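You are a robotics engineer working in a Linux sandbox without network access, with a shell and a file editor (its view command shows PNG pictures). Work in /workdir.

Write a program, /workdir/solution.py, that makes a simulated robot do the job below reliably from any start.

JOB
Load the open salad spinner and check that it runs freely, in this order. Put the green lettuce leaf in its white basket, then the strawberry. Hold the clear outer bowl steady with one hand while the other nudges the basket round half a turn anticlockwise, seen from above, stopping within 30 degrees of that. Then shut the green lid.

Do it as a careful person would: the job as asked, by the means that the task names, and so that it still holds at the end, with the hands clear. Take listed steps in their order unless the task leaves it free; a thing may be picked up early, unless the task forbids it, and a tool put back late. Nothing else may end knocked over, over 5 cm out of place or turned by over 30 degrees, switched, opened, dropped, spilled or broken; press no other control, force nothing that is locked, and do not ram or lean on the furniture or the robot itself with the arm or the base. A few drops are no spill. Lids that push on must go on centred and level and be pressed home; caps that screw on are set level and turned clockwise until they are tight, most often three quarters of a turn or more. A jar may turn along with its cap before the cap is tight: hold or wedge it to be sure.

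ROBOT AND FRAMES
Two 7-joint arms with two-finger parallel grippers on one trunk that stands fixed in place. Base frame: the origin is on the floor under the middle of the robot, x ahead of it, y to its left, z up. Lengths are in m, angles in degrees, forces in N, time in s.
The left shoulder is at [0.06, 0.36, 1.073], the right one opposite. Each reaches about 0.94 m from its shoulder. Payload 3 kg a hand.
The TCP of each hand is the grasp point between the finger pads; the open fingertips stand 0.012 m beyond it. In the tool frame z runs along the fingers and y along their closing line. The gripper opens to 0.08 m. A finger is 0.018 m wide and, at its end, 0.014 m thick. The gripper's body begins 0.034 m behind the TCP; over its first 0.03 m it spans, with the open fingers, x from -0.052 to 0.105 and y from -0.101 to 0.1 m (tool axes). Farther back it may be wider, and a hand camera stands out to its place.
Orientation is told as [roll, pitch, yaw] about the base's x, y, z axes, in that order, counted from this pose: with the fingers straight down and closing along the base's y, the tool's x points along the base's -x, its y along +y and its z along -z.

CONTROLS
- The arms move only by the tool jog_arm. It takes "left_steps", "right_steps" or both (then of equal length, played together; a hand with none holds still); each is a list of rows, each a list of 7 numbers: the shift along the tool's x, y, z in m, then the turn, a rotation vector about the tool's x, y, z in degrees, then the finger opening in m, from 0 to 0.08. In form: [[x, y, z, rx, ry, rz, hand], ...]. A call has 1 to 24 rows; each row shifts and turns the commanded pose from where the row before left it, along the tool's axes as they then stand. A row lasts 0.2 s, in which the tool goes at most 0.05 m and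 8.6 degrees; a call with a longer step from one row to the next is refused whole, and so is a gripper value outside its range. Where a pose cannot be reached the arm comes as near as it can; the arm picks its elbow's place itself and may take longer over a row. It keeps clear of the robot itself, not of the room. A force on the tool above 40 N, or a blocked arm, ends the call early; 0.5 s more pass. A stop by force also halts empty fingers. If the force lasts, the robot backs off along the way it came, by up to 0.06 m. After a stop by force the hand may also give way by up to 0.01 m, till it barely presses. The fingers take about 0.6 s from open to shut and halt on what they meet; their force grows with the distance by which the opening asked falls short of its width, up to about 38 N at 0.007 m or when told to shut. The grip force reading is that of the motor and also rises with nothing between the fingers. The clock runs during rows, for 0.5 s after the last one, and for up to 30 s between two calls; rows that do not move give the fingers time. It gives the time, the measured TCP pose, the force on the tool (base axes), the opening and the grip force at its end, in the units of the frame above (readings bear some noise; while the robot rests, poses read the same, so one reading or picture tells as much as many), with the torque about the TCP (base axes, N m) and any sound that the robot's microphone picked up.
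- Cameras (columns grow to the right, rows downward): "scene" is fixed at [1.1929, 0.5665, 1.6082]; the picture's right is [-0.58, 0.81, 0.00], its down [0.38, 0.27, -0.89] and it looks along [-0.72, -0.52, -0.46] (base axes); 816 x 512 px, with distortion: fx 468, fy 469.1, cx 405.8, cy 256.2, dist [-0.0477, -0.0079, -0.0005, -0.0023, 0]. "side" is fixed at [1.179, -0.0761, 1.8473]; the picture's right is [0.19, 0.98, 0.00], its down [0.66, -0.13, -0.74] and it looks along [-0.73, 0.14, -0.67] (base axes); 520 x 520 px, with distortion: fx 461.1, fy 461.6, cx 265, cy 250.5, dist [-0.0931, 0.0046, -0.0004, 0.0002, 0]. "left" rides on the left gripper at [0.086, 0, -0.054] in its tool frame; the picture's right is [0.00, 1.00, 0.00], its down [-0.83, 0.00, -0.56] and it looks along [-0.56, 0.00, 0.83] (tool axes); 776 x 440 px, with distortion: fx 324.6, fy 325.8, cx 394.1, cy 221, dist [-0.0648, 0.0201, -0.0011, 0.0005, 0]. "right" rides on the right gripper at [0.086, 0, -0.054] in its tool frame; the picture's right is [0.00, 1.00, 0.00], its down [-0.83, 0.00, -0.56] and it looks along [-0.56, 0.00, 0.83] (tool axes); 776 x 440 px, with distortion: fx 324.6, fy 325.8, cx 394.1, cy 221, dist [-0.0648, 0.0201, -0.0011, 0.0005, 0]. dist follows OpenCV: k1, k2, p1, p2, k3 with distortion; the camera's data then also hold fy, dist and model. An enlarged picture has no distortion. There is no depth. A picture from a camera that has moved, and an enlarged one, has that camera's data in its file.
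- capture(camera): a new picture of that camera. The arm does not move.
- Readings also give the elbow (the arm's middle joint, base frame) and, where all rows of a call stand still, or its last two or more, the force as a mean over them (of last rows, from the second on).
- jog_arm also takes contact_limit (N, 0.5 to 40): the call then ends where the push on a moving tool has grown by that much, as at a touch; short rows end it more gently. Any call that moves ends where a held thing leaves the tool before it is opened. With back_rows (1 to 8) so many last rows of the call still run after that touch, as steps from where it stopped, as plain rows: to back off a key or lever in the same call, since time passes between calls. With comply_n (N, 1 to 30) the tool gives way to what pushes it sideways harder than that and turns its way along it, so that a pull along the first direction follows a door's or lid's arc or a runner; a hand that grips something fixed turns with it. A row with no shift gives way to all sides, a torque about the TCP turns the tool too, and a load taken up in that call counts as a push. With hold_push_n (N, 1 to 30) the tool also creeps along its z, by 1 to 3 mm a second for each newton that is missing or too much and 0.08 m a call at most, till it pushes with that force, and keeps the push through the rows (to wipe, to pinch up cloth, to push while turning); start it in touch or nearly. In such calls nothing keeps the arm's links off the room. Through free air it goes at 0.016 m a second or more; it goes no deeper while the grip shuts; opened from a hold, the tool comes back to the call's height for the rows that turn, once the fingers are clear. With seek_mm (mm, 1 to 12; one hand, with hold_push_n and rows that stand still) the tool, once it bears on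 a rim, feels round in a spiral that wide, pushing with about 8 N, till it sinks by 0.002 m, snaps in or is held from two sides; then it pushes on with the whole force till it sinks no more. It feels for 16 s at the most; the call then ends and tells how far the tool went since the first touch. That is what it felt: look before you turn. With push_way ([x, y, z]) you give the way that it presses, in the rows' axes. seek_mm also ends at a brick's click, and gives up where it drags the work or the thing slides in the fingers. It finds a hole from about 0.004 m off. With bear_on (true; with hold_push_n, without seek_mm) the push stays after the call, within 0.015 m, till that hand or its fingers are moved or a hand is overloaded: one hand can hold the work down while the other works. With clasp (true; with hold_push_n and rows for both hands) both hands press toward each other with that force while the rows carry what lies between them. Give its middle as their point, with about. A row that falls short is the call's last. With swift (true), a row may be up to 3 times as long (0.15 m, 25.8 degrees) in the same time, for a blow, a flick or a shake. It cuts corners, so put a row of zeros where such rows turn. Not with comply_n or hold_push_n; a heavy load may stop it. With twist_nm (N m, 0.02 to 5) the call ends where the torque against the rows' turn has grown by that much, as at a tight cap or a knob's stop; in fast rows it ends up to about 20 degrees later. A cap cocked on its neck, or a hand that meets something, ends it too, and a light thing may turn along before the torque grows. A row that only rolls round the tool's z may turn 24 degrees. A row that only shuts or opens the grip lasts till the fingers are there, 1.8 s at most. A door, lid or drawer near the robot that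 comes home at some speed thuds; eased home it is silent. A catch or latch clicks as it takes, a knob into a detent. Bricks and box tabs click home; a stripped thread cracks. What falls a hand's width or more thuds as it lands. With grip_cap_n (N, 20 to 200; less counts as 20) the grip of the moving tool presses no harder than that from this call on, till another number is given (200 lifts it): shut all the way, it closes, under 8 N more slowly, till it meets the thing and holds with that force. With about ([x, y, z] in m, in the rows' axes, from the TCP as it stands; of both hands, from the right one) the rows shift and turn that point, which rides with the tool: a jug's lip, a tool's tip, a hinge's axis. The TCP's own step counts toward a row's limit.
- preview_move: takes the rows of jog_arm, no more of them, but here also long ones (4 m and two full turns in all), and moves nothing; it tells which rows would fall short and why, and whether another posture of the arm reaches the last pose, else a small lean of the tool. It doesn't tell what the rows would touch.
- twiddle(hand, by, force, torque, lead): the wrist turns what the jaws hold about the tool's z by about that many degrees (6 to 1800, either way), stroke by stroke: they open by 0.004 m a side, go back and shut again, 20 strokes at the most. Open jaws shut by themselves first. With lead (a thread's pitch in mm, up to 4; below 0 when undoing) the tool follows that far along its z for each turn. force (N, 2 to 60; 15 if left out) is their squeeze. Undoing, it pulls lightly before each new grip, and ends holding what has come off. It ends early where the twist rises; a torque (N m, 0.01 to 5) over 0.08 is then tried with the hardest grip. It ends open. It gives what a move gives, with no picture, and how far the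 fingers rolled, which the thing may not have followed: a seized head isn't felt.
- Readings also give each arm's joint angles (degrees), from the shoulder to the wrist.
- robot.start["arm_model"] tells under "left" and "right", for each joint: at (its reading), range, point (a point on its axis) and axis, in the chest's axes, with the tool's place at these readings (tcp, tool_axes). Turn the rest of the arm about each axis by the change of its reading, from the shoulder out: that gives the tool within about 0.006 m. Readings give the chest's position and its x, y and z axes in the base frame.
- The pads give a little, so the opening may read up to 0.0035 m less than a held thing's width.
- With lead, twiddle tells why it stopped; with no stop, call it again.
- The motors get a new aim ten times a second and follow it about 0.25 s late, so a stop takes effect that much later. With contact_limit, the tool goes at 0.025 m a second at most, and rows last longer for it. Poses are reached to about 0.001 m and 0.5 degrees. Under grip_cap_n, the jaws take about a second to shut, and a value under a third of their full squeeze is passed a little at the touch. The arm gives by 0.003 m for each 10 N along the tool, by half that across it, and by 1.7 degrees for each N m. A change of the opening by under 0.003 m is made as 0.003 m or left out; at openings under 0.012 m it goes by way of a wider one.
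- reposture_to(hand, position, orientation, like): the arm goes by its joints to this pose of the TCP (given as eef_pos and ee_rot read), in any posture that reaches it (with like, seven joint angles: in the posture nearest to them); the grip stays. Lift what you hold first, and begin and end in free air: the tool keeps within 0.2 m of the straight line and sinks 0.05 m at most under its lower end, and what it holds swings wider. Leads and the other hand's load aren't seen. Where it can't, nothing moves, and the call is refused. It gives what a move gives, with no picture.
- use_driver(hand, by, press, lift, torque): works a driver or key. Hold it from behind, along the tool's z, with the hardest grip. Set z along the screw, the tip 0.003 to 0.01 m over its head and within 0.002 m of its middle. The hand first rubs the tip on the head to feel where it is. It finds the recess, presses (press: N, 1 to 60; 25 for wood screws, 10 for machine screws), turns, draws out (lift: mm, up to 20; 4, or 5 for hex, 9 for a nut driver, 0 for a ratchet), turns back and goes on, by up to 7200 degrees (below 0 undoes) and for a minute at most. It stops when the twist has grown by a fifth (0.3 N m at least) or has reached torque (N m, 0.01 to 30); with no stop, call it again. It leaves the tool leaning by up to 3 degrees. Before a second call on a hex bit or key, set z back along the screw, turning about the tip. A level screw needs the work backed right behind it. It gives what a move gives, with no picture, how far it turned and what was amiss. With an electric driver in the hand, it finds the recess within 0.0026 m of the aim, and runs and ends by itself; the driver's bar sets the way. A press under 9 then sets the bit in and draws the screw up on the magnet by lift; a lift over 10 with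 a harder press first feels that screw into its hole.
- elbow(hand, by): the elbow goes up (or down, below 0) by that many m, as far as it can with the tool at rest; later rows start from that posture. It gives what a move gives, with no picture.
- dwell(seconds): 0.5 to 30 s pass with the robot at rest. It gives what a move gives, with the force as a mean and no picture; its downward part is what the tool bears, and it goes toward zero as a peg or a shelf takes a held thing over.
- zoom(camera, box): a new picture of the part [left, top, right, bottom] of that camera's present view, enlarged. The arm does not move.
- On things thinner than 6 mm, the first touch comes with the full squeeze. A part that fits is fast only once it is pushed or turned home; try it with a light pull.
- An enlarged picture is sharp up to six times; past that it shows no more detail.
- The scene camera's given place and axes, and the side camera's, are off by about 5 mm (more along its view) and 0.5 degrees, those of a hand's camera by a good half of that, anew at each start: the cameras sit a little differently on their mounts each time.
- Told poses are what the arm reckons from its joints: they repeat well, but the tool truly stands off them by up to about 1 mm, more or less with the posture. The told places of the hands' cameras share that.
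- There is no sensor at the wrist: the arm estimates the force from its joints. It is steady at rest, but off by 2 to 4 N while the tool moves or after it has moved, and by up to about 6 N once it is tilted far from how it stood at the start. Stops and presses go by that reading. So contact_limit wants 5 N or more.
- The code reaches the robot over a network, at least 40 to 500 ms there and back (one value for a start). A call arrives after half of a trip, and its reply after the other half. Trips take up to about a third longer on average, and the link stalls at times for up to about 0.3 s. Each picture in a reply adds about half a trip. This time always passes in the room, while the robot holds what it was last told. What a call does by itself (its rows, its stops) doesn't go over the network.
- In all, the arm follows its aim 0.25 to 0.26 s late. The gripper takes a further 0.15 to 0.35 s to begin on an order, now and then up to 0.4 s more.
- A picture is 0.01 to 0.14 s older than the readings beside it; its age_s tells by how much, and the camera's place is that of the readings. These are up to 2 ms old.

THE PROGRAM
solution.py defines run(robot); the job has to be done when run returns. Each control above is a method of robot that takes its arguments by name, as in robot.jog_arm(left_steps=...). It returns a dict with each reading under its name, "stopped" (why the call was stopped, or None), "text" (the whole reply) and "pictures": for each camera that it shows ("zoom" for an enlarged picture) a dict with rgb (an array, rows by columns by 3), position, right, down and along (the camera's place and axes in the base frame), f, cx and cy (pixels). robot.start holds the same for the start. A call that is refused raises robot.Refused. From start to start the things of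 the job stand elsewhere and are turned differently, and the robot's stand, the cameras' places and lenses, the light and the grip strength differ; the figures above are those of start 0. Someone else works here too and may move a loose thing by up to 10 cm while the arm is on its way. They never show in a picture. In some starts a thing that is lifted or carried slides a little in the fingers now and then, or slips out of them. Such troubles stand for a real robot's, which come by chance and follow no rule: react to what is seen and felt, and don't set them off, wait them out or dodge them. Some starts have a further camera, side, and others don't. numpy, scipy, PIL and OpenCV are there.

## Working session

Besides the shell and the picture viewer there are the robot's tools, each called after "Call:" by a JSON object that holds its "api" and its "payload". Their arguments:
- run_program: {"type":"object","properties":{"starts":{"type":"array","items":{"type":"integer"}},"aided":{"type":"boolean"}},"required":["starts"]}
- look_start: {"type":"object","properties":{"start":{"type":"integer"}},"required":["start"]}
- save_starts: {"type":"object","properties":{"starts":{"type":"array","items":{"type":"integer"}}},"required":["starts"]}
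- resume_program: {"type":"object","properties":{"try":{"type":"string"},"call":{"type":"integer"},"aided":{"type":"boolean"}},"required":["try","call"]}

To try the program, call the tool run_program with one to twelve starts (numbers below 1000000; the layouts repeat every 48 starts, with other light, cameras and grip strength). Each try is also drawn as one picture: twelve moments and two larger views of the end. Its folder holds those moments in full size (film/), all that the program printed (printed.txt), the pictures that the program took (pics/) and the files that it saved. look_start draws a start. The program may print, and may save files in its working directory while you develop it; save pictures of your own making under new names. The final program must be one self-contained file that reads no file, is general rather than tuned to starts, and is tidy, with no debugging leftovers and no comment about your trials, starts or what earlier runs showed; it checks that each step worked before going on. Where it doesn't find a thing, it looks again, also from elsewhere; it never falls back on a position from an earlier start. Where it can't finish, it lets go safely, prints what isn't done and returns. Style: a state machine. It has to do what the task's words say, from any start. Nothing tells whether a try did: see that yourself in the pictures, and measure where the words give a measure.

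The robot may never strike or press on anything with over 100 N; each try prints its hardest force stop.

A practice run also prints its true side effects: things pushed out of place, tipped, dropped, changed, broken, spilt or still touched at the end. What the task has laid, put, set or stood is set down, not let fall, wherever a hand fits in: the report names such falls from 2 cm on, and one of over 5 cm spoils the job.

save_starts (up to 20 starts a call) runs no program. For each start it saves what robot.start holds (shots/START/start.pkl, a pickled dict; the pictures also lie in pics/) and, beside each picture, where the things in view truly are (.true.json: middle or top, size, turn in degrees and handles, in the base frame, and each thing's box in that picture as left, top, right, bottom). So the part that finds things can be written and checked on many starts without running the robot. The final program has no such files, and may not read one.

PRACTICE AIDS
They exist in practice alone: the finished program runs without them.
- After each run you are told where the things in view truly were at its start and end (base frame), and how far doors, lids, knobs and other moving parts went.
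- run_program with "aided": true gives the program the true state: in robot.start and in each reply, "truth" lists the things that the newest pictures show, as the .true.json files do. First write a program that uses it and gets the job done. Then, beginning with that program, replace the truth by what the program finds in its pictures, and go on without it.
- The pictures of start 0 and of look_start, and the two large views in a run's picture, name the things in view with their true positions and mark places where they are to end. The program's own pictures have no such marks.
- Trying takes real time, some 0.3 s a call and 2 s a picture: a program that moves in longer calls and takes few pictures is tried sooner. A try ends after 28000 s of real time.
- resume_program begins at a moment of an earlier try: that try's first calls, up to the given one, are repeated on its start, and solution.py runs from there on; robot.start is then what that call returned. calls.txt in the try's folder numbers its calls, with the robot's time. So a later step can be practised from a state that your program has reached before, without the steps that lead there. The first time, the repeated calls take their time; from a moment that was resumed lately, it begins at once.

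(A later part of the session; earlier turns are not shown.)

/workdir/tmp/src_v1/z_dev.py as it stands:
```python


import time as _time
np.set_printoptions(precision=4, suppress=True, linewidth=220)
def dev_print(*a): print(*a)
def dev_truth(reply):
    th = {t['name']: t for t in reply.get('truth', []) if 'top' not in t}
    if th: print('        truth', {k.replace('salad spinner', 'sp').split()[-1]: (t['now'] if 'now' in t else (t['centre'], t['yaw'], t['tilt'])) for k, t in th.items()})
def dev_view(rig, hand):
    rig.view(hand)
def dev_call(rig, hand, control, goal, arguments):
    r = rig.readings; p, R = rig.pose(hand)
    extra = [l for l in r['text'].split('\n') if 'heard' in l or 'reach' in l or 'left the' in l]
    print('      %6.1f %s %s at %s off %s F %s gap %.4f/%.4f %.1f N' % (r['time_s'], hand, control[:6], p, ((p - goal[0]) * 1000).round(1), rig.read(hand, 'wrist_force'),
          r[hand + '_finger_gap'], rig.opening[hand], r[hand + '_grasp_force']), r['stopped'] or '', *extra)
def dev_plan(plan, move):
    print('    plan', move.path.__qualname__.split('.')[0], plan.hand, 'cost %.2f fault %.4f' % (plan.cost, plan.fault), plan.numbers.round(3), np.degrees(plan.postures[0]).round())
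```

View /workdir/runs/053_start493/film.png

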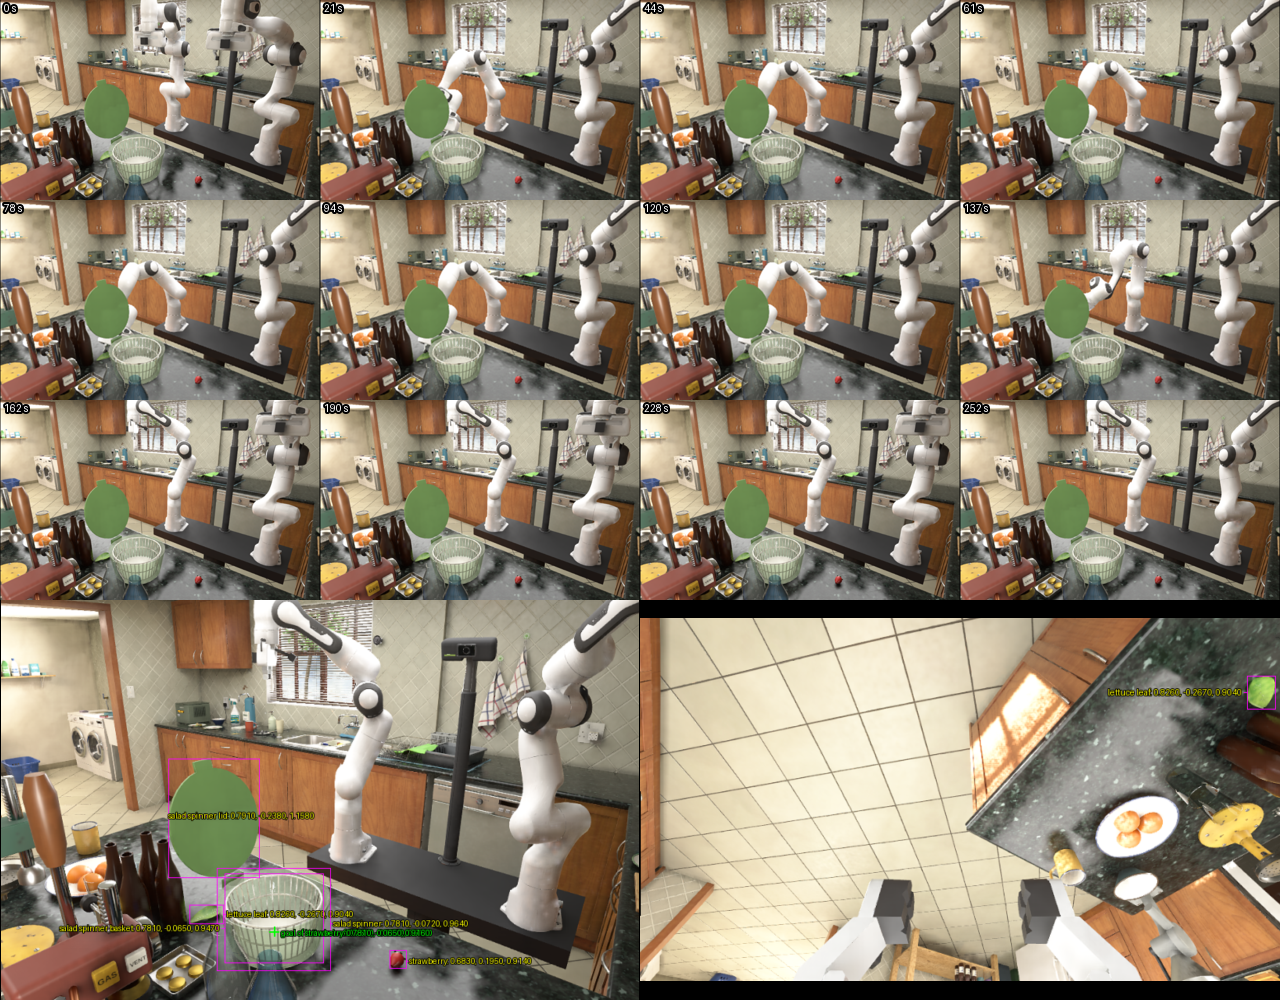

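```bash
cd /workdir; sed -n 420,940p solution.py
```

```text
        weight = np.exp(-0.5 * (misfit ** 2).sum()) * (0.5 if cut else 1.0)
        if weight > 0.02 and position[0] > 0.1 and norm(position[:2]) < 1.25:
            found.append(Sighting(position, axis or 0.0, weight, axis is not None))
    return found


def find_food(views, food, spinner):
    """The place on the counter where most pictures agree that the food lies, or None."""
    seen = [(s, view) for view in views for s in sightings(view, food, spinner)
            if 0.1 < norm(s.position[:2] - spinner.centre[:2]) < 0.8]
    best = None
    for one, _ in seen:
        group = [(s, view) for s, view in seen if norm(s.position - one.position) < 0.04]
        eyes = len({tuple(view.position.round(1)) for _, view in group})
        support = sum(s.weight for s, _ in group) + 0.3 * (eyes - 1)
        if support > 0.3 and (best is None or support > best.weight):
            trust = np.array([s.weight * ((view.position - s.position)[2] / norm(view.position - s.position) ** 2) ** 2
                              * (0.3 if view.fixed else 1.0) for s, view in group])
            axis = trust @ [s.axis_known * np.exp(2j * s.axis) for s, _ in group]
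            position = np.average([s.position for s, _ in group], 0, trust)
            best = Sighting(position, np.angle(axis) / 2, support, axis != 0, eyes)
    return best


def between_fingers(view, food, position, rot):
    """Whether a hand's own picture shows this food between its pads."""
    spots = position + grid(*[np.linspace(-0.008, 0.008, 5)] * 2, [0.005]) @ rot.T
    return view.sample(view.colour_of(food).astype(np.float32), view.project(spots)).mean() > 0.15


class Contents:
    """What a picture from above shows in the basket, mapped by radius and bearing."""
    RADII, BEARINGS = np.arange(0.001, 0.088, 0.002), rad(np.arange(360.0))
    SPOTS = RADII[:, None, None] * heading(BEARINGS)
    AREAS = RADII[:, None] * 0.002 * rad(1)

    def __init__(self, view, spinner):
        self.centre, self.maps = spinner.centre, {}
        for food, mask in ((LEAF, view.leafy & ~hidden_by_lid(view, spinner)), (BERRY, view.red)):
            pixels = view.project(spinner.centre + self.SPOTS + (FLOOR_Z + food.height / 2) * Z)
            share = view.sample(mask.astype(np.float32), pixels) * view.shows(pixels)
            self.maps[food] = share * self.AREAS / (np.pi / 4 * food.length * food.width)

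    def holds(self, food):
        return self.maps[food].sum() > 0.25

    def length_of(self, food):
        """The two ends of the food's middle line."""
        spots, weights = self.SPOTS.reshape(-1, 3), self.maps[food].ravel()
        spread, axes = np.linalg.eigh(np.cov(spots.T, aweights=weights))
        return self.centre + np.average(spots, 0, weights) + np.outer((-1.5, 1.5), np.sqrt(spread[2]) * axes[:, 2])

    def turned_since(self, before, expected):
        """The angle near the expected one by which the contents have gone round, anticlockwise."""
        match = 0.1 * np.cos(self.BEARINGS - expected)
        for food, worth in ((LEAF, 1.0), (BERRY, 0.5)):
            now, then = (np.fft.rfft(np.sqrt(contents.maps[food])) for contents in (self, before))
            match = match + worth * np.fft.irfft(now * then.conj()).sum(0)
        return expected + wrap(self.BEARINGS[np.argmax(match)] - expected)


# ---------------------------------------------------------------- the arms and what is round them

def mirrored(spheres, signs):
    return np.r_[spheres, spheres * (*signs, 1)]


# The right arm's links behind joints 3 to 6, from the shoulder, with the arm straight up.  The left is mirrored.
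LINKS = {2: beads(((0, 0, 0.14), (0, 0, 0.22), 0.065, 2), ((0.05, 0.04, 0.28), (0.083, 0.055, 0.316), 0.062, 2)),
         3: beads(((0.083, -0.055, 0.316), (0.03, -0.025, 0.38), 0.062, 2), ((0, 0, 0.385), (0, 0, 0.48), 0.062, 3)),
         4: beads(((0, 0.025, 0.53), (0, 0.07, 0.57), 0.045, 2), ((0, 0.085, 0.61), (0, 0.09, 0.65), 0.036, 2),
                  ((0, 0.075, 0.70), (0, 0.03, 0.70), 0.056, 2)),
         5: beads(((0, -0.005, 0.70), (-0.045, 0, 0.70), 0.052, 2), ((-0.088, 0, 0.665), (-0.088, 0, 0.715), 0.054, 2))}
# The gripper without its fingers, in the tool frame.
PALM = np.r_[
    beads(((0, -0.084, -0.052), (0, 0.084, -0.052), 0.018, 13), ((0, -0.068, -0.09), (0, 0.068, -0.09), 0.03, 5),
          ((-0.036, 0, -0.061), (-0.036, 0, -0.072), 0.018, 2), ((0.045, 0, -0.098), (0.07, 0, -0.086), 0.016, 2),
          ((0.092, 0, -0.068), (0.092, 0, -0.068), 0.022, 1), ((0, 0, -0.125), (0, 0, -0.155), 0.048, 2)),
    mirrored(beads(((0, 0.084, -0.068), (0, 0.084, -0.10), 0.0185, 3),
                   ((-0.011, 0.094, -0.042), (0.011, 0.094, -0.042), 0.006, 2),
                   ((-0.048, 0.012, -0.05), (-0.048, 0.012, -0.05), 0.005, 1)), (1, -1, 1))]
BULGE = beads(((-0.012, 0.06, -0.135), (0.012, 0.06, -0.135), 0.028, 2))      # on the left wrist; mirrored on the right
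# The whole hand, coarsely.
HULL = beads(((0, -0.072, -0.072), (0, 0.072, -0.072), 0.044, 4), ((0.092, 0, -0.068), (0.092, 0, -0.068), 0.024, 1),
             ((0, 0, -0.135), (0, 0, -0.135), 0.06, 1), ((0, -0.015, -0.012), (0, 0.015, -0.012), 0.025, 2))
FINGER = beads(((0, 0.007, 0.003), (0, 0.008, -0.009), 0.009, 2), ((0, 0.013, -0.024), (0, 0.013, -0.024), 0.013, 1))
ROOMY_RANGES = rad([[-120, 120], [-85, 92], [-150, 150], [34, 165], [-155, 155], [-25, 170], [-200, 110]])


class Arm:
    """One arm's kinematics, for many postures at once."""

    def __init__(self, hand, start):
        model = start["arm_model"][hand]
        chest, axes = np.array(start["chest position"]), np.array(start["chest axes"])
        self.hand, self.side = hand, 1 if hand == "left" else -1
        self.points, self.axes = chest + np.array(model["point"]) @ axes, unit(np.array(model["axis"]) @ axes)
        rots, shifts = self.frames(-rad(model["at"]))
        self.tcp = rots[6] @ (chest + np.array(model["tcp"]) @ axes) + shifts[6]
        self.tool = rots[6] @ (np.array(model["tool_axes"]) @ axes).T
        self.points, self.axes = apply(rots, self.points) + shifts, apply(rots, self.axes)
        self.shoulder = self.points[0]
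        self.links = {joint: spheres * (1, -self.side, 1, 1) + (*self.shoulder, 0) for joint, spheres in LINKS.items()}
        self.palm = np.r_[PALM, BULGE * (1, self.side, 1, 1)]
        self.radii = np.concatenate([spheres[:, 3] for spheres in LINKS.values()])
        self.senses = np.sign(self.axes.sum(1))
        self.low, self.high = np.clip(ROOMY_RANGES.T, *rad(model["range"]).T)

    def frames(self, q):
        """The rotations and shifts that take each link from the straight arm to these postures."""
        rots, shifts = [np.eye(3)], [np.zeros(3)]
        for joint in range(7):
            rots.append(rots[-1] @ turn(self.axes[joint], q[..., joint]))
            shifts.append(shifts[-1] + (rots[-2] - rots[-1]) @ self.points[joint])
        return np.stack(rots[1:], -3), np.stack(shifts[1:], -2)

    def pose(self, q, frames=None):
        rots, shifts = frames or self.frames(q)
        return rots[..., 6, :, :] @ self.tcp + shifts[..., 6, :], rots[..., 6, :, :] @ self.tool

    def reach(self, q, position, rot, steps, free=False):
        """Move postures to poses by the least joint motion.  Gives them, and by how much they miss."""
        for step in range(steps + 1):
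            rots, shifts = self.frames(q)
            tcp, tool = self.pose(q, (rots, shifts))
            swing = np.cross(tool, rot, axis=-2).sum(-1) / 2
            angle = np.arctan2(norm(swing), ((tool * rot).sum((-1, -2)) - 1) / 2)
            error = np.concatenate([position - tcp, 0.2 * angle[..., None] * unit(swing)], -1)
            if step == steps:
                return q, norm(error)
            axes = apply(rots, self.axes)
            levers = tcp[..., None, :] - apply(rots, self.points) - shifts
            effect = np.concatenate([np.cross(axes, levers), 0.2 * axes], -1)
            damping = (1e-5 + 0.05 * norm(error) ** 2)[..., None, None] * np.eye(6)
            change = (effect @ np.linalg.solve(effect.swapaxes(-1, -2) @ effect + damping, error[..., None]))[..., 0]
            q = q + change if free else np.clip(q + change, self.low, self.high)

    def follow(self, q, positions, rots):
        """The postures that jogging through these poses leads to, and the worst miss or overrun of a range."""
        postures, fault = [], 0
        for i in range(positions.shape[-2]):
            q, miss = self.reach(q, positions[..., i, :], rots[..., i, :, :], 2, free=True)
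            postures.append(q)
            fault = np.maximum(fault, miss + 0.1 * np.maximum(self.low - q, q - self.high).max(-1).clip(0))
        return np.stack(postures, -2), fault

    def guesses(self, rng, positions):
        """Postures with the elbow up that point roughly at these places."""
        q = rng.normal(rad([0, 35, 0, 80, 0, 80, -45]), rad([30, 20, 45, 20, 60, 40, 90]), (len(positions), 7))
        way = positions - self.shoulder
        q[:, 0] += self.senses[0] * np.arctan2(way[:, 1], way[:, 0]) - 0.5 * q[:, 2]
        return np.clip(q, self.low, self.high)

    def spheres(self, q, *on_tool):
        """Centres and radii of the spheres round the links, and of each further set that rides on the tool."""
        rots, shifts = self.frames(q)
        tcp, tool = self.pose(q, (rots, shifts))
        links = np.concatenate([s[:, :3] @ rots[..., j, :, :].swapaxes(-1, -2) + shifts[..., j, None, :]
                                for j, s in self.links.items()], -2)
        riders = [(s[:, :3] @ tool.swapaxes(-1, -2) + tcp[..., None, :], s[:, 3]) for s in on_tool]
        return [(links, self.radii), *riders]

    def outline(self, q):
        """Coarse spheres round the arm in one posture, or in several."""
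        return np.vstack([np.c_[centres.reshape(-1, 3), np.resize(radii, centres.size // 3)]
                          for centres, radii in self.spheres(q, HULL)])


def to_spheres(points, spheres):
    if not len(spheres):
        return np.ones(points.shape[:-1])
    return (cdist(spheres[:, :3], points.reshape(-1, 3)) - spheres[:, 3:]).min(0).reshape(points.shape[:-1])


class World:
    """What one arm has to keep clear of.

    Beyond the job's things the counter bears others that are not modelled, so straying there counts as a risk.
    """
    TRUNK = np.r_[beads(((-0.05, 0, 0.8), (-0.05, 0, 1.45), 0.05, 9)),
                  beads(((-0.04, -0.06, 1.49), (-0.04, 0.06, 1.49), 0.06, 3)),
                  mirrored(beads(((0.06, 0.36, 0.85), (0.06, 0.36, 0.95), 0.09, 2)), (1, -1, 1))]
    CLUTTER_Z = COUNTER_Z + 0.26
    WAYS = heading(np.linspace(0, 2 * np.pi, 24, endpoint=False))

    def __init__(self, arm, other_arm, spinner, lying=(), free_spots=()):
        self.arm, self.spinner = arm, spinner
        self.robot = np.r_[other_arm, self.TRUNK]
        self.lying = np.array(lying)
        free = np.array([[*arm.shoulder, 0.5], [*arm.shoulder * (1, -1, 1), 0.5], [*spinner.centre, LID_R + 0.06],
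                         *([*spot, 0.06] for spot in free_spots)])
        self.bounds = (self.WAYS @ free[:, :3].T + free[:, 3]).max(1, keepdims=True)

    def stray(self, *parts):
        """How far these sets of spheres reach into space where other things may stand."""
        stray = 0
        for centres, radii in parts:
            beyond = (self.WAYS @ centres.reshape(-1, 3).T - self.bounds).max(0).reshape(centres.shape[:-1]) + radii
            depth = np.maximum(np.minimum(beyond, self.CLUTTER_Z - centres[..., 2] + radii), beyond - 0.17)
            stray = np.maximum(stray, depth.max(-1))
        return stray

    def judge(self, q, opening, load=(), touches="", lid=None, leeway=np.inf):
        """For each posture: the least room beyond the needed margins, and a cost for narrow or risky places."""
        fingers = np.vstack([mirrored(FINGER + (0, opening / 2, 0, 0), (1, -1, 1)), *load])
        links, hull, palm, fingers = self.arm.spheres(q, HULL, self.arm.palm, fingers)
        lid = None if lid is None else lid[..., None]
        things = {"counter": lambda p: np.minimum(p[..., 2] - COUNTER_Z, to_spheres(p, self.lying) - 0.004),
                  "bowl": self.spinner.to_bowl, "lid": lambda p: self.spinner.to_lid(p, lid) - 0.005}

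        def room(part, *distances):
            return np.minimum.reduce([(distance(part[0]) - part[1]).min(-1) for distance in distances])

        untouched = [distance for name, distance in things.items() if name != touches]
        close = np.minimum(room(palm, *things.values()), room(fingers, *untouched)) - 0.003
        wide = np.minimum.reduce([room(links, *things.values()) - 0.010,
                                  room(hull, lambda p: norm(p - self.arm.shoulder) - 0.16),
                                  *(room(part, lambda p: to_spheres(p, self.robot)) - 0.02 for part in (links, hull))])
        stray = self.stray(links, hull)
        unease = 0.6 * np.exp(-close.clip(0) / 0.005) + 1.5 * np.exp(-wide.clip(0) / 0.015) + (stray / 0.03) ** 2
        return np.minimum.reduce([close, wide, leeway - stray]), unease


# ---------------------------------------------------------------- planning

@dataclass(frozen=True)
class Move:
    """A family of tool paths.  path(*numbers) gives positions, rotations and a cost of its own."""
    path: object
    bounds: list
    opening: float
    load: object = ()                 # spheres round what the fingers hold (tool frame)
    touches: str = ""                 # what the fingers may touch
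    lid: object = None                # gives the lid's angles along the path, where the move changes them
    leeway: float = np.inf            # how far the arm may stray


@dataclass(frozen=True)
class Plan:
    hand: str
    numbers: np.ndarray
    positions: np.ndarray
    rots: np.ndarray
    postures: np.ndarray
    cost: float
    fault: float                      # by how much it misses a pose or cuts into a margin

    @property
    def sound(self):
        return self.fault < 0.0006

    @property
    def usable(self):
        return self.fault < 0.004

    @property
    def rank(self):
        return self.cost if self.sound else 1000 + self.fault


def joint_rank(plans):
    """Orders sets of plans by their worst fault, and the sound ones by cost."""
    return max(0 if plan.sound else plan.fault for plan in plans), sum(plan.cost for plan in plans)


def effort(change):
    return norm(change * (1.0, 1.0, 0.8, 0.8, 0.5, 0.5, 0.3))


def assess(world, move, numbers, seeds, present, steps):
    """Plans for these members of a move's family, each begun in the posture that its seed leads to."""
    positions, rots, cost = move.path(*numbers.T)
    first, _ = world.arm.reach(seeds, positions[:, 0], rots[:, 0], steps)
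    postures, fault = world.arm.follow(first, positions, rots)
    slack, unease = np.full(len(numbers), -0.1), np.zeros(len(numbers))
    near = np.flatnonzero(fault <= max(0.03, np.quantile(fault, 0.1)))
    lid = move.lid and move.lid(*numbers[near].T)
    room, narrow = world.judge(postures[near], move.opening, move.load, move.touches, lid, move.leeway)
    slack[near], unease[near] = room.min(1), narrow.max(1) + 0.6 * np.exp(-room[:, 0].clip(0) / 0.015)
    cost = cost + unease + 0.25 * effort(first - present) + 0.3 * effort(np.diff(postures, axis=1)).sum(1)
    fault = fault + (-slack).clip(0)
    return [Plan(world.arm.hand, *plan) for plan in zip(numbers, positions, rots, postures, cost, fault)]


def sample(world, move, present, rng, fine=150):
    """Plans from all over a move's family, the most promising first.  A fault is fined at that rate."""
    low, high = np.array(move.bounds).T
    numbers = rng.uniform(low, high, (2000, len(low)))
    plans = assess(world, move, numbers, world.arm.guesses(rng, move.path(*numbers.T)[0][:, 0]), present, 14)
    return sorted(plans, key=lambda plan: plan.cost + fine * plan.fault)


def refine(world, move, leaders, present, rng, fine=150, spread=0.12):
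    """The best plan that an evolution strategy finds from these; the weaker lines die out on the way."""
    low, high = np.array(move.bounds).T
    scale = np.r_[np.minimum(high - low, 2.0), 3.0]      # the last number swivels the elbow
    tribes = [(0.0, plan.numbers, plan.postures[0], spread ** 2 * np.eye(len(scale))) for plan in leaders]
    fittest = []
    for generation in range(32):
        if generation in (6, 12, 20):
            tribes = sorted(tribes, key=lambda tribe: tribe[0])[:(len(tribes) + 1) // 2]
            if generation > 6 and min(plan.rank for plan in fittest) < 1.2:
                break
        size = min(256 // len(tribes), 48)
        _, means, postures, spreads = (np.array(part) for part in zip(*tribes))
        steps = rng.normal(size=(len(tribes), size, len(scale))) @ np.linalg.cholesky(spreads).swapaxes(1, 2)
        numbers = (means[:, None] + steps[..., :-1] * scale[:-1]).clip(low, high).reshape(-1, len(low))
        seeds = (postures[:, None] + steps[..., -1:] * scale[-1] * np.eye(7)[2]).reshape(-1, 7)
        plans = assess(world, move, numbers, seeds, present, 5)
        fittest.append(min(plans, key=lambda plan: plan.rank))
        fitness = np.reshape([plan.cost + fine * 1.1 ** (generation + 3) * plan.fault for plan in plans], (-1, size))
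        for i, elite in enumerate(np.argsort(fitness)[:, :size // 4]):
            chosen = [plans[i * size + k] for k in elite]
            tribes[i] = (fitness[i, elite].mean(), np.mean([plan.numbers for plan in chosen], 0), chosen[0].postures[0],
                         0.65 * spreads[i] + 0.38 * steps[i, elite].T @ steps[i, elite] / len(elite))
    return min(fittest, key=lambda plan: plan.rank)


def search(world, move, present, rng):
    """The best plan for a move, from leaders in unlike postures.  A hard move gets further goes."""
    best = None
    for fine, good_enough in ((150, 4), (300, 1000), (3000, 1000), (3000, np.inf)):
        leaders = []
        for plan in sample(world, move, present, rng, fine)[:300]:
            if len(leaders) < 16 and all(effort(plan.postures[0] - other.postures[0]) > 0.45 for other in leaders):
                leaders.append(plan)
        best = min(filter(None, (best, refine(world, move, leaders, present, rng, fine))), key=lambda plan: plan.rank)
        if best.rank < good_enough or best.fault > 0.03:
            return best


def route(world, start, goal, rng, opening, load=()):
    """Postures from start to goal, joined by straight joint moves that keep clear.  None if none is found."""
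    arm = world.arm
    ends = np.array([start, goal])
    least = min(0.006, world.judge(ends, opening, load)[0].min() - 0.002)
    places = arm.pose(ends)[0] + 1e-6 * np.eye(2, 3)

    def risk(q):
        room, unease = world.judge(q, opening, load)
        tcp, tool = arm.pose(q)
        cost = unease + 6 * np.exp(-room.clip(0) / 0.015) + 2 * (1 + tool[..., 2, 2])
        if len(load):                 # carry it low, and over the counter between the two ends
            cost = cost + (to_segment(tcp, *places) / 0.1) ** 2
        return np.where(room >= least, cost, np.inf)

    def cheapest(nodes, joins):
        """The cheapest chain from the first node to the last along these joins, with its price."""
        i, j = np.nonzero(np.triu(joins | joins.T, 1))
        lengths, prices = effort(nodes[j] - nodes[i]), np.zeros(joins.shape)
        for part in np.array_split(np.arange(len(i)), len(i) // 300 + 1):
            counts = (lengths[part] / 0.035).astype(int) + 2
            q = np.vstack([np.linspace(nodes[i[k]], nodes[j[k]], count) for k, count in zip(part, counts)])
            risks = np.add.reduceat(risk(q), np.cumsum(counts) - counts) / counts
            prices[i[part], j[part]] = np.where(np.isfinite(risks), 0.25 + lengths[part] * (1 + risks), 0)
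        reached, before = dijkstra(prices, directed=False, indices=len(nodes) - 1, return_predecessors=True)
        chain = [0]
        while before[chain[-1]] >= 0:
            chain.append(before[chain[-1]])
        return nodes[chain], reached[0]

    def shortened(chain):
        """The chain, improved by trying postures near it."""
        for spread in (0.15, 0.08):
            nodes = np.repeat(chain, [1] + [9] * (len(chain) - 2) + [1], 0)
            loose = np.r_[False, (np.diff(nodes, axis=0) == 0).all(1)]
            nodes[loose] = (nodes[loose] + spread * rng.normal(size=nodes[loose].shape)).clip(arm.low, arm.high)
            stage = np.cumsum(~loose)
            chain, _ = cheapest(nodes, np.isin(stage[:, None] - stage, (1, 2)) | np.outer(~loose, ~loose))
        return chain

    chain, price = cheapest(ends, np.ones((2, 2), bool))
    if price < 0.4 + 2 * effort(goal - start):
        return chain
    for count, spread in ((150, 0.05), (500, 0.13), (800, 0.16), (1200, 0.22)):
        share = rng.uniform(-0.2, 1.2, (count, 1)).clip(0, 1)
        scatter = spread * rng.random((count, 1)) * rng.normal(0, (2, 2, 3, 2, 3, 3, 7), (count, 7))
        aside = spread * np.c_[rng.normal(0, 0.8, (count, 2)), rng.uniform(-0.3, 3, count)]
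        nodes = (start + share * (goal - start) + scatter).clip(arm.low, arm.high)
        nodes = arm.reach(nodes, places[0] + share * (places[1] - places[0]) + aside, arm.pose(nodes)[1], 6)[0]
        nodes = np.r_[[start], nodes[np.isfinite(risk(nodes))], [goal]]
        order = np.argsort(np.argsort(effort(nodes[:, None] - nodes)))
        chain, price = cheapest(nodes, order <= np.r_[100, np.full(len(nodes) - 2, 7), 100][:, None])
        if np.isfinite(price):
            return shortened(chain)
    return None


# ---------------------------------------------------------------- the moves

CAMERA_PLACE = np.array([0.086, 0, -0.0545])
CAMERA_LEAN = rad(34.2)               # of a hand camera's view from the tool's z
ALL_ROUND = (-3.6, 3.6)
STROKE = rad(30)
TAB_GRIP, TAB_RISE = 0.275, 0.003     # where the fingers take the tab: from the hinge, and toward the lid's top


def posed(yaw, pitch=0.0, roll=0.0):
    """Fingers down, then leant about their closing line (pitch) and across it (roll), then turned."""
    return turn(Z, yaw) @ turn(Y, pitch) @ turn(X, roll) @ FINGERS_DOWN


def lowest_corner(rot, width):
    """How far fingertips that span this width reach below the TCP."""
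    return np.abs(rot[..., 2, :]) @ (FINGER_HALF, width / 2, FINGERTIP)


def looking(target, spinner, distances, slant):
    """Aim the hand's camera at a target, with a clear line of sight."""
    def path(bearing, tilt, yaw, distance):
        rot = turn(Z, bearing) @ turn(Y, tilt) @ posed(yaw - bearing, CAMERA_LEAN)
        back = apply(turn(Z, bearing) @ turn(Y, tilt), Z)
        sight = target + distance[:, None, None] * np.linspace(0.2, 1, 14)[:, None] * back[:, None]
        blocked = (0.04 - spinner.to_lid(sight).min(1)).clip(0)
        position = sight[:, -1] - rot @ CAMERA_PLACE
        return position[:, None], rot[:, None], 1.5 * (tilt / slant) ** 2 + 150 * blocked + 3 * (1 + rot[:, 2, 2])
    return Move(path, [ALL_ROUND, (0, slant), ALL_ROUND, distances], 0.08)


def grasping(food, seen, leeway):
    """Come down on food that lies on the counter, with the fingers to either side of its length."""
    opening = min(food.length + 0.025, 0.08)

    def path(yaw, pitch, roll, shift, *detour):
        rot = posed(seen.axis + yaw, pitch, roll)
        position = seen.position + shift[:, None] * heading(seen.axis) - 0.005 * rot[..., 2]
        position[:, 2] = np.maximum(position[:, 2], COUNTER_Z + 0.0015 + lowest_corner(rot, opening + 0.028))
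        leg = apply(rot, np.stack(detour, -1) - 0.075 * Z)
        leg[:, 2] = leg[:, 2].clip(0)
        hover = -0.035 * rot[..., 2]
        hover[:, 2] = hover[:, 2].clip(food.height + 0.008)
        positions = (position[:, None] + np.array([1, 0.66, 0.33, 0, 0, 0])[:, None] * leg[:, None]
                     + np.array([1, 1, 1, 1, 0.5, 0])[:, None] * hover[:, None])
        askew = seen.axis_known * wrap(2 * yaw) / 2 / food.askew
        cost = ((pitch / lean) ** 2 + (roll / rad(12)) ** 2 + (shift / 0.005) ** 2 + askew ** 2
                + (askew / 3.5) ** 10 + (norm(np.stack(detour, -1)) / 0.06) ** 2)
        return positions, np.repeat(rot[:, None], 6, 1), cost
    lean, roll, shift = (rad(28), 0.0, 0.008) if food is LEAF else (rad(45), rad(12), 0.0)
    bounds = [ALL_ROUND, (-rad(70), rad(70)), (-roll, roll), (-shift, shift), (-0.05, 0.06), (-0.07, 0.07), (0, 0.05)]
    return Move(path, bounds, opening, touches="counter", leeway=leeway)


def placing(food, load, spinner, taken=()):
    """Reach as deep into the basket as the hand fits, near its middle and beside what lies there."""
    length = unit(load[-1, :3] - load[0, :3])

    def path(yaw, pitch, roll, along, across, height):
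        rot = posed(yaw, pitch, roll)
        position = spinner.centre + apply(turn(Z, yaw), np.stack([along, across + 0.096 * roll, height], -1))
        drop = (position + 0.006 * rot[..., 2]) * (1, 1, 0)
        off = norm(drop - spinner.centre)
        cost = 90 * (height - 0.955).clip(0) + 200 * (off - (0.04 if food is LEAF else 0.028)).clip(0)
        if food is LEAF:
            cost = cost + 40 * (0.028 - off).clip(0) + (rot[:, 2] @ length / 0.65) ** 4
        for a, b in taken:
            cost = cost + 40 * (0.04 - to_segment(drop, a, b)).clip(0)
        lift = np.linspace(1, 0, 7)[:, None] ** 1.5 * (RIM_Z + 0.035 + food.reach - height)[:, None, None] * Z
        return position[:, None] + lift, np.repeat(rot[:, None], 7, 1), cost
    bounds = [ALL_ROUND, (-rad(48), rad(48)), (-rad(30), rad(30)), (-0.055, 0.055), (-0.025, 0.025), (0.95, 1.035)]
    return Move(path, bounds, food.width + 0.012, load)


def holding(spinner, asides=ALL_ROUND):
    """Pinch the bowl's rim square on one of its flats, so that it is not twisted, and above the basket's ring."""
    def path(aside, flip, pitch):
        bearing = spinner.facing + FLAT * (aside // FLAT + 0.5)
        rot = turn(Z, bearing) @ turn(Y, WALL_LEAN) @ posed(np.where(flip > 0, np.pi / 2, -np.pi / 2), pitch)
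        above = lowest_corner(rot, 0.0)[:, None] - 0.006
        position = spinner.centre + (RIM_R + np.tan(WALL_LEAN) * above) * heading(bearing) + (RIM_Z + above) * Z
        positions = position[:, None] - np.array([[0.07], [0.045], [0.02], [0]]) * rot[:, None, :, 2]
        return positions, np.repeat(rot[:, None], 4, 1), (pitch / rad(20)) ** 2
    return Move(path, [asides, (-1, 1), (-rad(35), rad(35))], 0.018, touches="bowl")


def nudging(spinner):
    """Rest the shut fingertips on the basket's ring and take it along, anticlockwise."""
    def path(bearing, yaw, lean, sway):
        bearings = bearing[:, None] + STROKE * np.array([-0.5, -0.5, -0.5, -0.17, 0.17, 0.5, 0.5])
        local = turn(Y, lean) @ turn(X, sway) @ posed(yaw)
        tip = FINGERTIP * local[..., 2]
        width = np.abs(local[:, 0, :2]) @ (FINGER_HALF, 0.014)
        offset = (RING_R - (width - 0.006).clip(0) / 2)[:, None] * X - tip
        offset[:, 2] = RING_TOP + lowest_corner(local, 0.028)
        positions = spinner.centre + apply(turn(Z, bearings), offset[:, None])
        positions[..., 2] += (0.06, 0.015, 0, 0, 0, 0, 0.015)
        return positions, turn(Z, bearings) @ local[:, None], (lean / rad(12)) ** 2 + (sway / rad(25)) ** 2
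    return Move(path, [ALL_ROUND, ALL_ROUND, (-rad(20), rad(20)), (-rad(40), rad(40))], 0.0, touches="bowl")


def shutting(spinner, ends):
    """Take the lid's tab by its side edges and lead it down; the pads swivel on it as the hand's angle changes."""
    share = np.r_[0, 0, np.linspace(0, 1, 10), 1]
    backed = np.r_[0.06, 0.03, np.zeros(10), 0.05][:, None]

    def lid(end, *_):
        return spinner.lid + share * (end - spinner.lid)[:, None]

    def path(end, flip, first, middle, last, roll):
        hinge, radial, lateral, top = spinner.frame(lid(end))
        swivel = first[:, None] + share * (last - first)[:, None] + 4 * share * (1 - share) * middle[:, None]
        back = np.cos(swivel)[..., None] * top + np.sin(swivel)[..., None] * radial
        closing = np.where(flip > 0, 1, -1)[:, None, None] * lateral + 0 * back
        rots = np.stack([np.cross(back, closing), closing, -back], -1) @ turn(X, roll)[:, None]
        cost = (10 * (end - ends[0]) + 1.0 * (end > ends[0] + 0.01) + 0.3 * np.abs(np.diff(swivel)).sum(1)
                + 50 * (np.abs(swivel - rad(90)).max(1) - rad(125)).clip(0) + (roll / rad(8)) ** 2)
        return hinge + TAB_GRIP * radial + TAB_RISE * top - backed * rots[..., 2], rots, cost
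    bounds = [ends, (-1, 1), (-rad(35), rad(215)), (-rad(45), rad(45)), (-rad(35), rad(215)), (-rad(12), rad(12))]
    return Move(path, bounds, TAB_WIDTH + 0.02, touches="lid", lid=lid)


def resting(arm, outward=55):
    """A high posture, turned by so many degrees to the arm's own side."""
    return rad([arm.senses[0] * arm.side * outward, -25, 0, 82, 0, 122, 0])


# ---------------------------------------------------------------- the robot

JAW_STEP = 0.003                      # the fingers make no smaller steps
SLIP = "held thing left"              # in the reason for a stop; it also comes where a light grip only slackens
```

```bash
cd /workdir; cat src/e_rig.py src/z_dev.py
```

```text
# ---------------------------------------------------------------- the robot

JAW_STEP = 0.003                      # the fingers make no smaller steps
SLIP = "held thing left"              # in the reason for a stop; it also comes where a light grip only slackens


def degrees_between(rot, other):
    """The turn from one rotation to another, as a rotation vector in the first one's axes."""
    return Rotation.from_matrix(rot.T @ other).as_rotvec(degrees=True)


class Rig:
    """The robot, with its newest readings and what its hands were last told."""

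    def __init__(self, robot):
        self.robot, self.readings = robot, robot.start
        pictures = robot.start["pictures"]
        self.arms = {hand: Arm(hand, robot.start) for hand in HANDS}
        self.told = {hand: self.pose(hand) for hand in HANDS}
        self.opening = {hand: min(self.gap(hand), 0.08) for hand in HANDS}
        self.mounts = {hand: mount_error(pictures[hand], *self.pose(hand)) for hand in HANDS}
        self.fixed_cameras = [camera for camera in pictures if camera not in HANDS]
        self.first_views = [self.view_of(camera, picture) for camera, picture in pictures.items()]

    def read(self, hand, name):
        return np.array(self.readings[f"{hand}_{name}"], float)[()]

    def pose(self, hand):
        rot = Rotation.from_euler("xyz", self.read(hand, "ee_rot"), degrees=True).as_matrix()
        return self.read(hand, "eef_pos"), rot @ FINGERS_DOWN

    def gap(self, hand):
        return self.read(hand, "finger_gap")

    def posture(self, hand):
        return rad(self.read(hand, "joint angles"))

    def view_of(self, camera, picture):
        if camera in HANDS:
            return View(picture, self.pose(camera)[1] @ self.mounts[camera])
        return View(picture, fixed=True)

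    def view(self, camera):
        reply = self.robot.capture(camera=camera)
        dev_truth(reply)  # dev
        return self.view_of(camera, reply["pictures"][camera])

    def fixed_views(self):
        return [self.view(camera) for camera in self.fixed_cameras]

    def call(self, hand, goal, control, /, **arguments):
        """Run a control that takes a hand to a pose.  Gives why it did not get there, or None."""
        self.readings = getattr(self.robot, control)(**arguments)
        position, rot = self.pose(hand)
        off = norm(position - goal[0]) + 0.0017 * norm(degrees_between(rot, goal[1]))
        why = self.readings["stopped"] or (f"the {hand} hand fell short" if off > 0.012 else None)
        self.told[hand] = (position, rot) if why else goal
        dev_call(self, hand, control, goal, arguments)  # dev
        return why

    def jog(self, hand, positions, rots, step=0.025, **options):
        """Take a hand along straight lines through these poses.  Gives why it stopped, or None."""
        here, facing = self.told[hand]
        rows = []
        for position, rot in zip(positions, rots):
            count = int(max(norm(position - here) / step, norm(degrees_between(facing, rot)) / 5)) + 1
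            for left in range(count, 0, -1):
                shift = ((position - here) @ facing / left).round(4)
                swing = (degrees_between(facing, rot) / left).round(1)
                here, facing = here + facing @ shift, facing @ Rotation.from_rotvec(swing, degrees=True).as_matrix()
                rows.append(([*shift.tolist(), *swing.tolist(), self.opening[hand]], (here, facing)))
        for first in range(0, len(rows), 24):
            steps, poses = zip(*rows[first:first + 24])
            why = self.call(hand, poses[-1], "jog_arm", **{f"{hand}_steps": list(steps)}, **options)
            if why:
                return why
        return None

    def move(self, hand, positions, rots, **options):
        """As jog, where nothing should stop the hand."""
        why = self.jog(hand, positions, rots, **options)
        if why:
            raise Trouble(why)

    def grip(self, hand, opening):
        """Set the fingers' opening, with the grip capped as low as it goes.  Gives the grip force."""
        self.opening[hand] = float(np.clip(opening, 0, 0.08))
        rows = [[0.0] * 6 + [self.opening[hand]]] * 3
        self.call(hand, self.told[hand], "jog_arm", grip_cap_n=20, **{f"{hand}_steps": rows})
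        return self.read(hand, "grasp_force")

    def narrow(self, hand):
        """Close the fingers by their smallest step, which a slightly smaller order is rounded up to.

        Gives the grip force: where there is any, as a mean of several readings.
        """
        forces = [self.grip(hand, self.gap(hand) - JAW_STEP + 0.0004)]
        while 0.4 < np.mean(forces) < 2.5 and len(forces) < 5:
            self.readings = self.robot.dwell(seconds=0.5)
            forces.append(self.read(hand, "grasp_force"))
        dev_print("        forces", *forces) if len(forces) > 1 else 0  # dev
        return np.mean(forces)

    def swing(self, hand, q, retries=3):
        """Take an arm to a nearby posture by a straight joint move: in halves if refused, and on after a slip."""
        position, rot = self.arms[hand].pose(q)
        orientation = Rotation.from_matrix(rot @ FINGERS_DOWN).as_euler("xyz", degrees=True)
        try:
            why = self.call(hand, (position, rot), "reposture_to", hand=hand, position=position.tolist(),
                            orientation=orientation.tolist(), like=np.degrees(q).tolist())
        except self.robot.Refused:
            dev_print("    REFUSED swing")  # dev
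            if not retries:
                raise
            self.swing(hand, (self.posture(hand) + q) / 2, retries - 1)
            return self.swing(hand, q, retries - 1)
        if why and SLIP in why and retries:
            self.swing(hand, q, retries - 1)
        elif why:
            raise Trouble(why)


np.set_printoptions(precision=4, suppress=True, linewidth=220)
_T = {}; _LOG = []
def dev_print(*a): print(*a)
def dev_state(job, state):
    if not _T: dev_truth(job.rig.robot.start)
    _LOG.append(state.__name__); print('STATE', state.__name__, job.rig.readings['time_s'])
def dev_end(job):
    print(' ' * 1900); print('STATES', ' '.join(s for s in _LOG if s != 'choose'), )
def dev_truth(reply):
    th = {t['name']: t for t in reply.get('truth', []) if 'top' not in t}
    out = []
    for k, t in th.items():
        if k in ('lettuce leaf', 'strawberry', 'salad spinner'): v = (t['centre'], t['yaw'], t['tilt'])
        elif k in ('salad spinner basket', 'salad spinner lid'): v = t['now']
        else: continue
        if k not in _T or _T[k]['v'] != v: out.append('%s %s' % (k.split()[-1], v))
        _T[k] = dict(t, v=v)
    if out: print('        truth', ' | '.join(out))
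def dev_spinner(sp):
    if 'salad spinner basket' in _T and 'salad spinner lid' in _T:
        c = np.array(_T['salad spinner basket']['pivot']); h = np.array(_T['salad spinner lid']['pivot']) - c
        print('    spinner', sp.centre[:2], '%.1f' % np.degrees(sp.facing), 'ERR', ((sp.centre - c)[:2] * 1000).round(1), '%.1f' % np.degrees(wrap(sp.facing - np.arctan2(h[1], h[0]))))
    else: print('    spinner', sp.centre[:2], '%.1f' % np.degrees(sp.facing))
def dev_food(food, seen):
    t = _T.get(food.name)
    print('    food', food.name, seen.position[:2], '%.0f w %.2f eyes %d' % (np.degrees(seen.axis), seen.weight, seen.eyes),
          *(['ERR', ((seen.position - t['centre'])[:2] * 1000).round(1), '%.0f' % (np.degrees(wrap(2 * (seen.axis - rad(t['yaw'] + 90)))) / 2)] if t else []))
def dev_contents(job, c):
    print('    contents', ['%.2f' % m.sum() for m in c.maps.values()], 'turned %.0f' % np.degrees(job.turned), 'true', _T.get('salad spinner basket', {}).get('now'))
def dev_view(rig, hand):
    rig.view(hand)
def dev_call(rig, hand, control, goal, arguments):
    r = rig.readings; p, R = rig.pose(hand)
    extra = [l for l in r['text'].split('\n') if 'heard' in l or 'reach' in l]
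    print('      %6.1f %s %s at %s off %s F %s gap %.4f/%.4f %.1f N' % (r['time_s'], hand, control[:6], p, ((p - goal[0]) * 1000).round(1), rig.read(hand, 'wrist_force'),
          r[hand + '_finger_gap'], rig.opening[hand], r[hand + '_grasp_force']), (r['stopped'] or '')[:90], *extra)
    if control == 'reposture_to' and np.abs(np.array(arguments['like']) - rig.read(hand, 'joint angles')).max() > 8:
        print('    POSTURE asked', np.round(arguments['like']), 'got', rig.read(hand, 'joint angles').round())
def dev_plan(plan, move):
    print('    plan', move.path.__qualname__.split('.')[0], plan.hand, 'cost %.2f fault %.4f' % (plan.cost, plan.fault), plan.numbers.round(3), np.degrees(plan.postures[0]).round())
```

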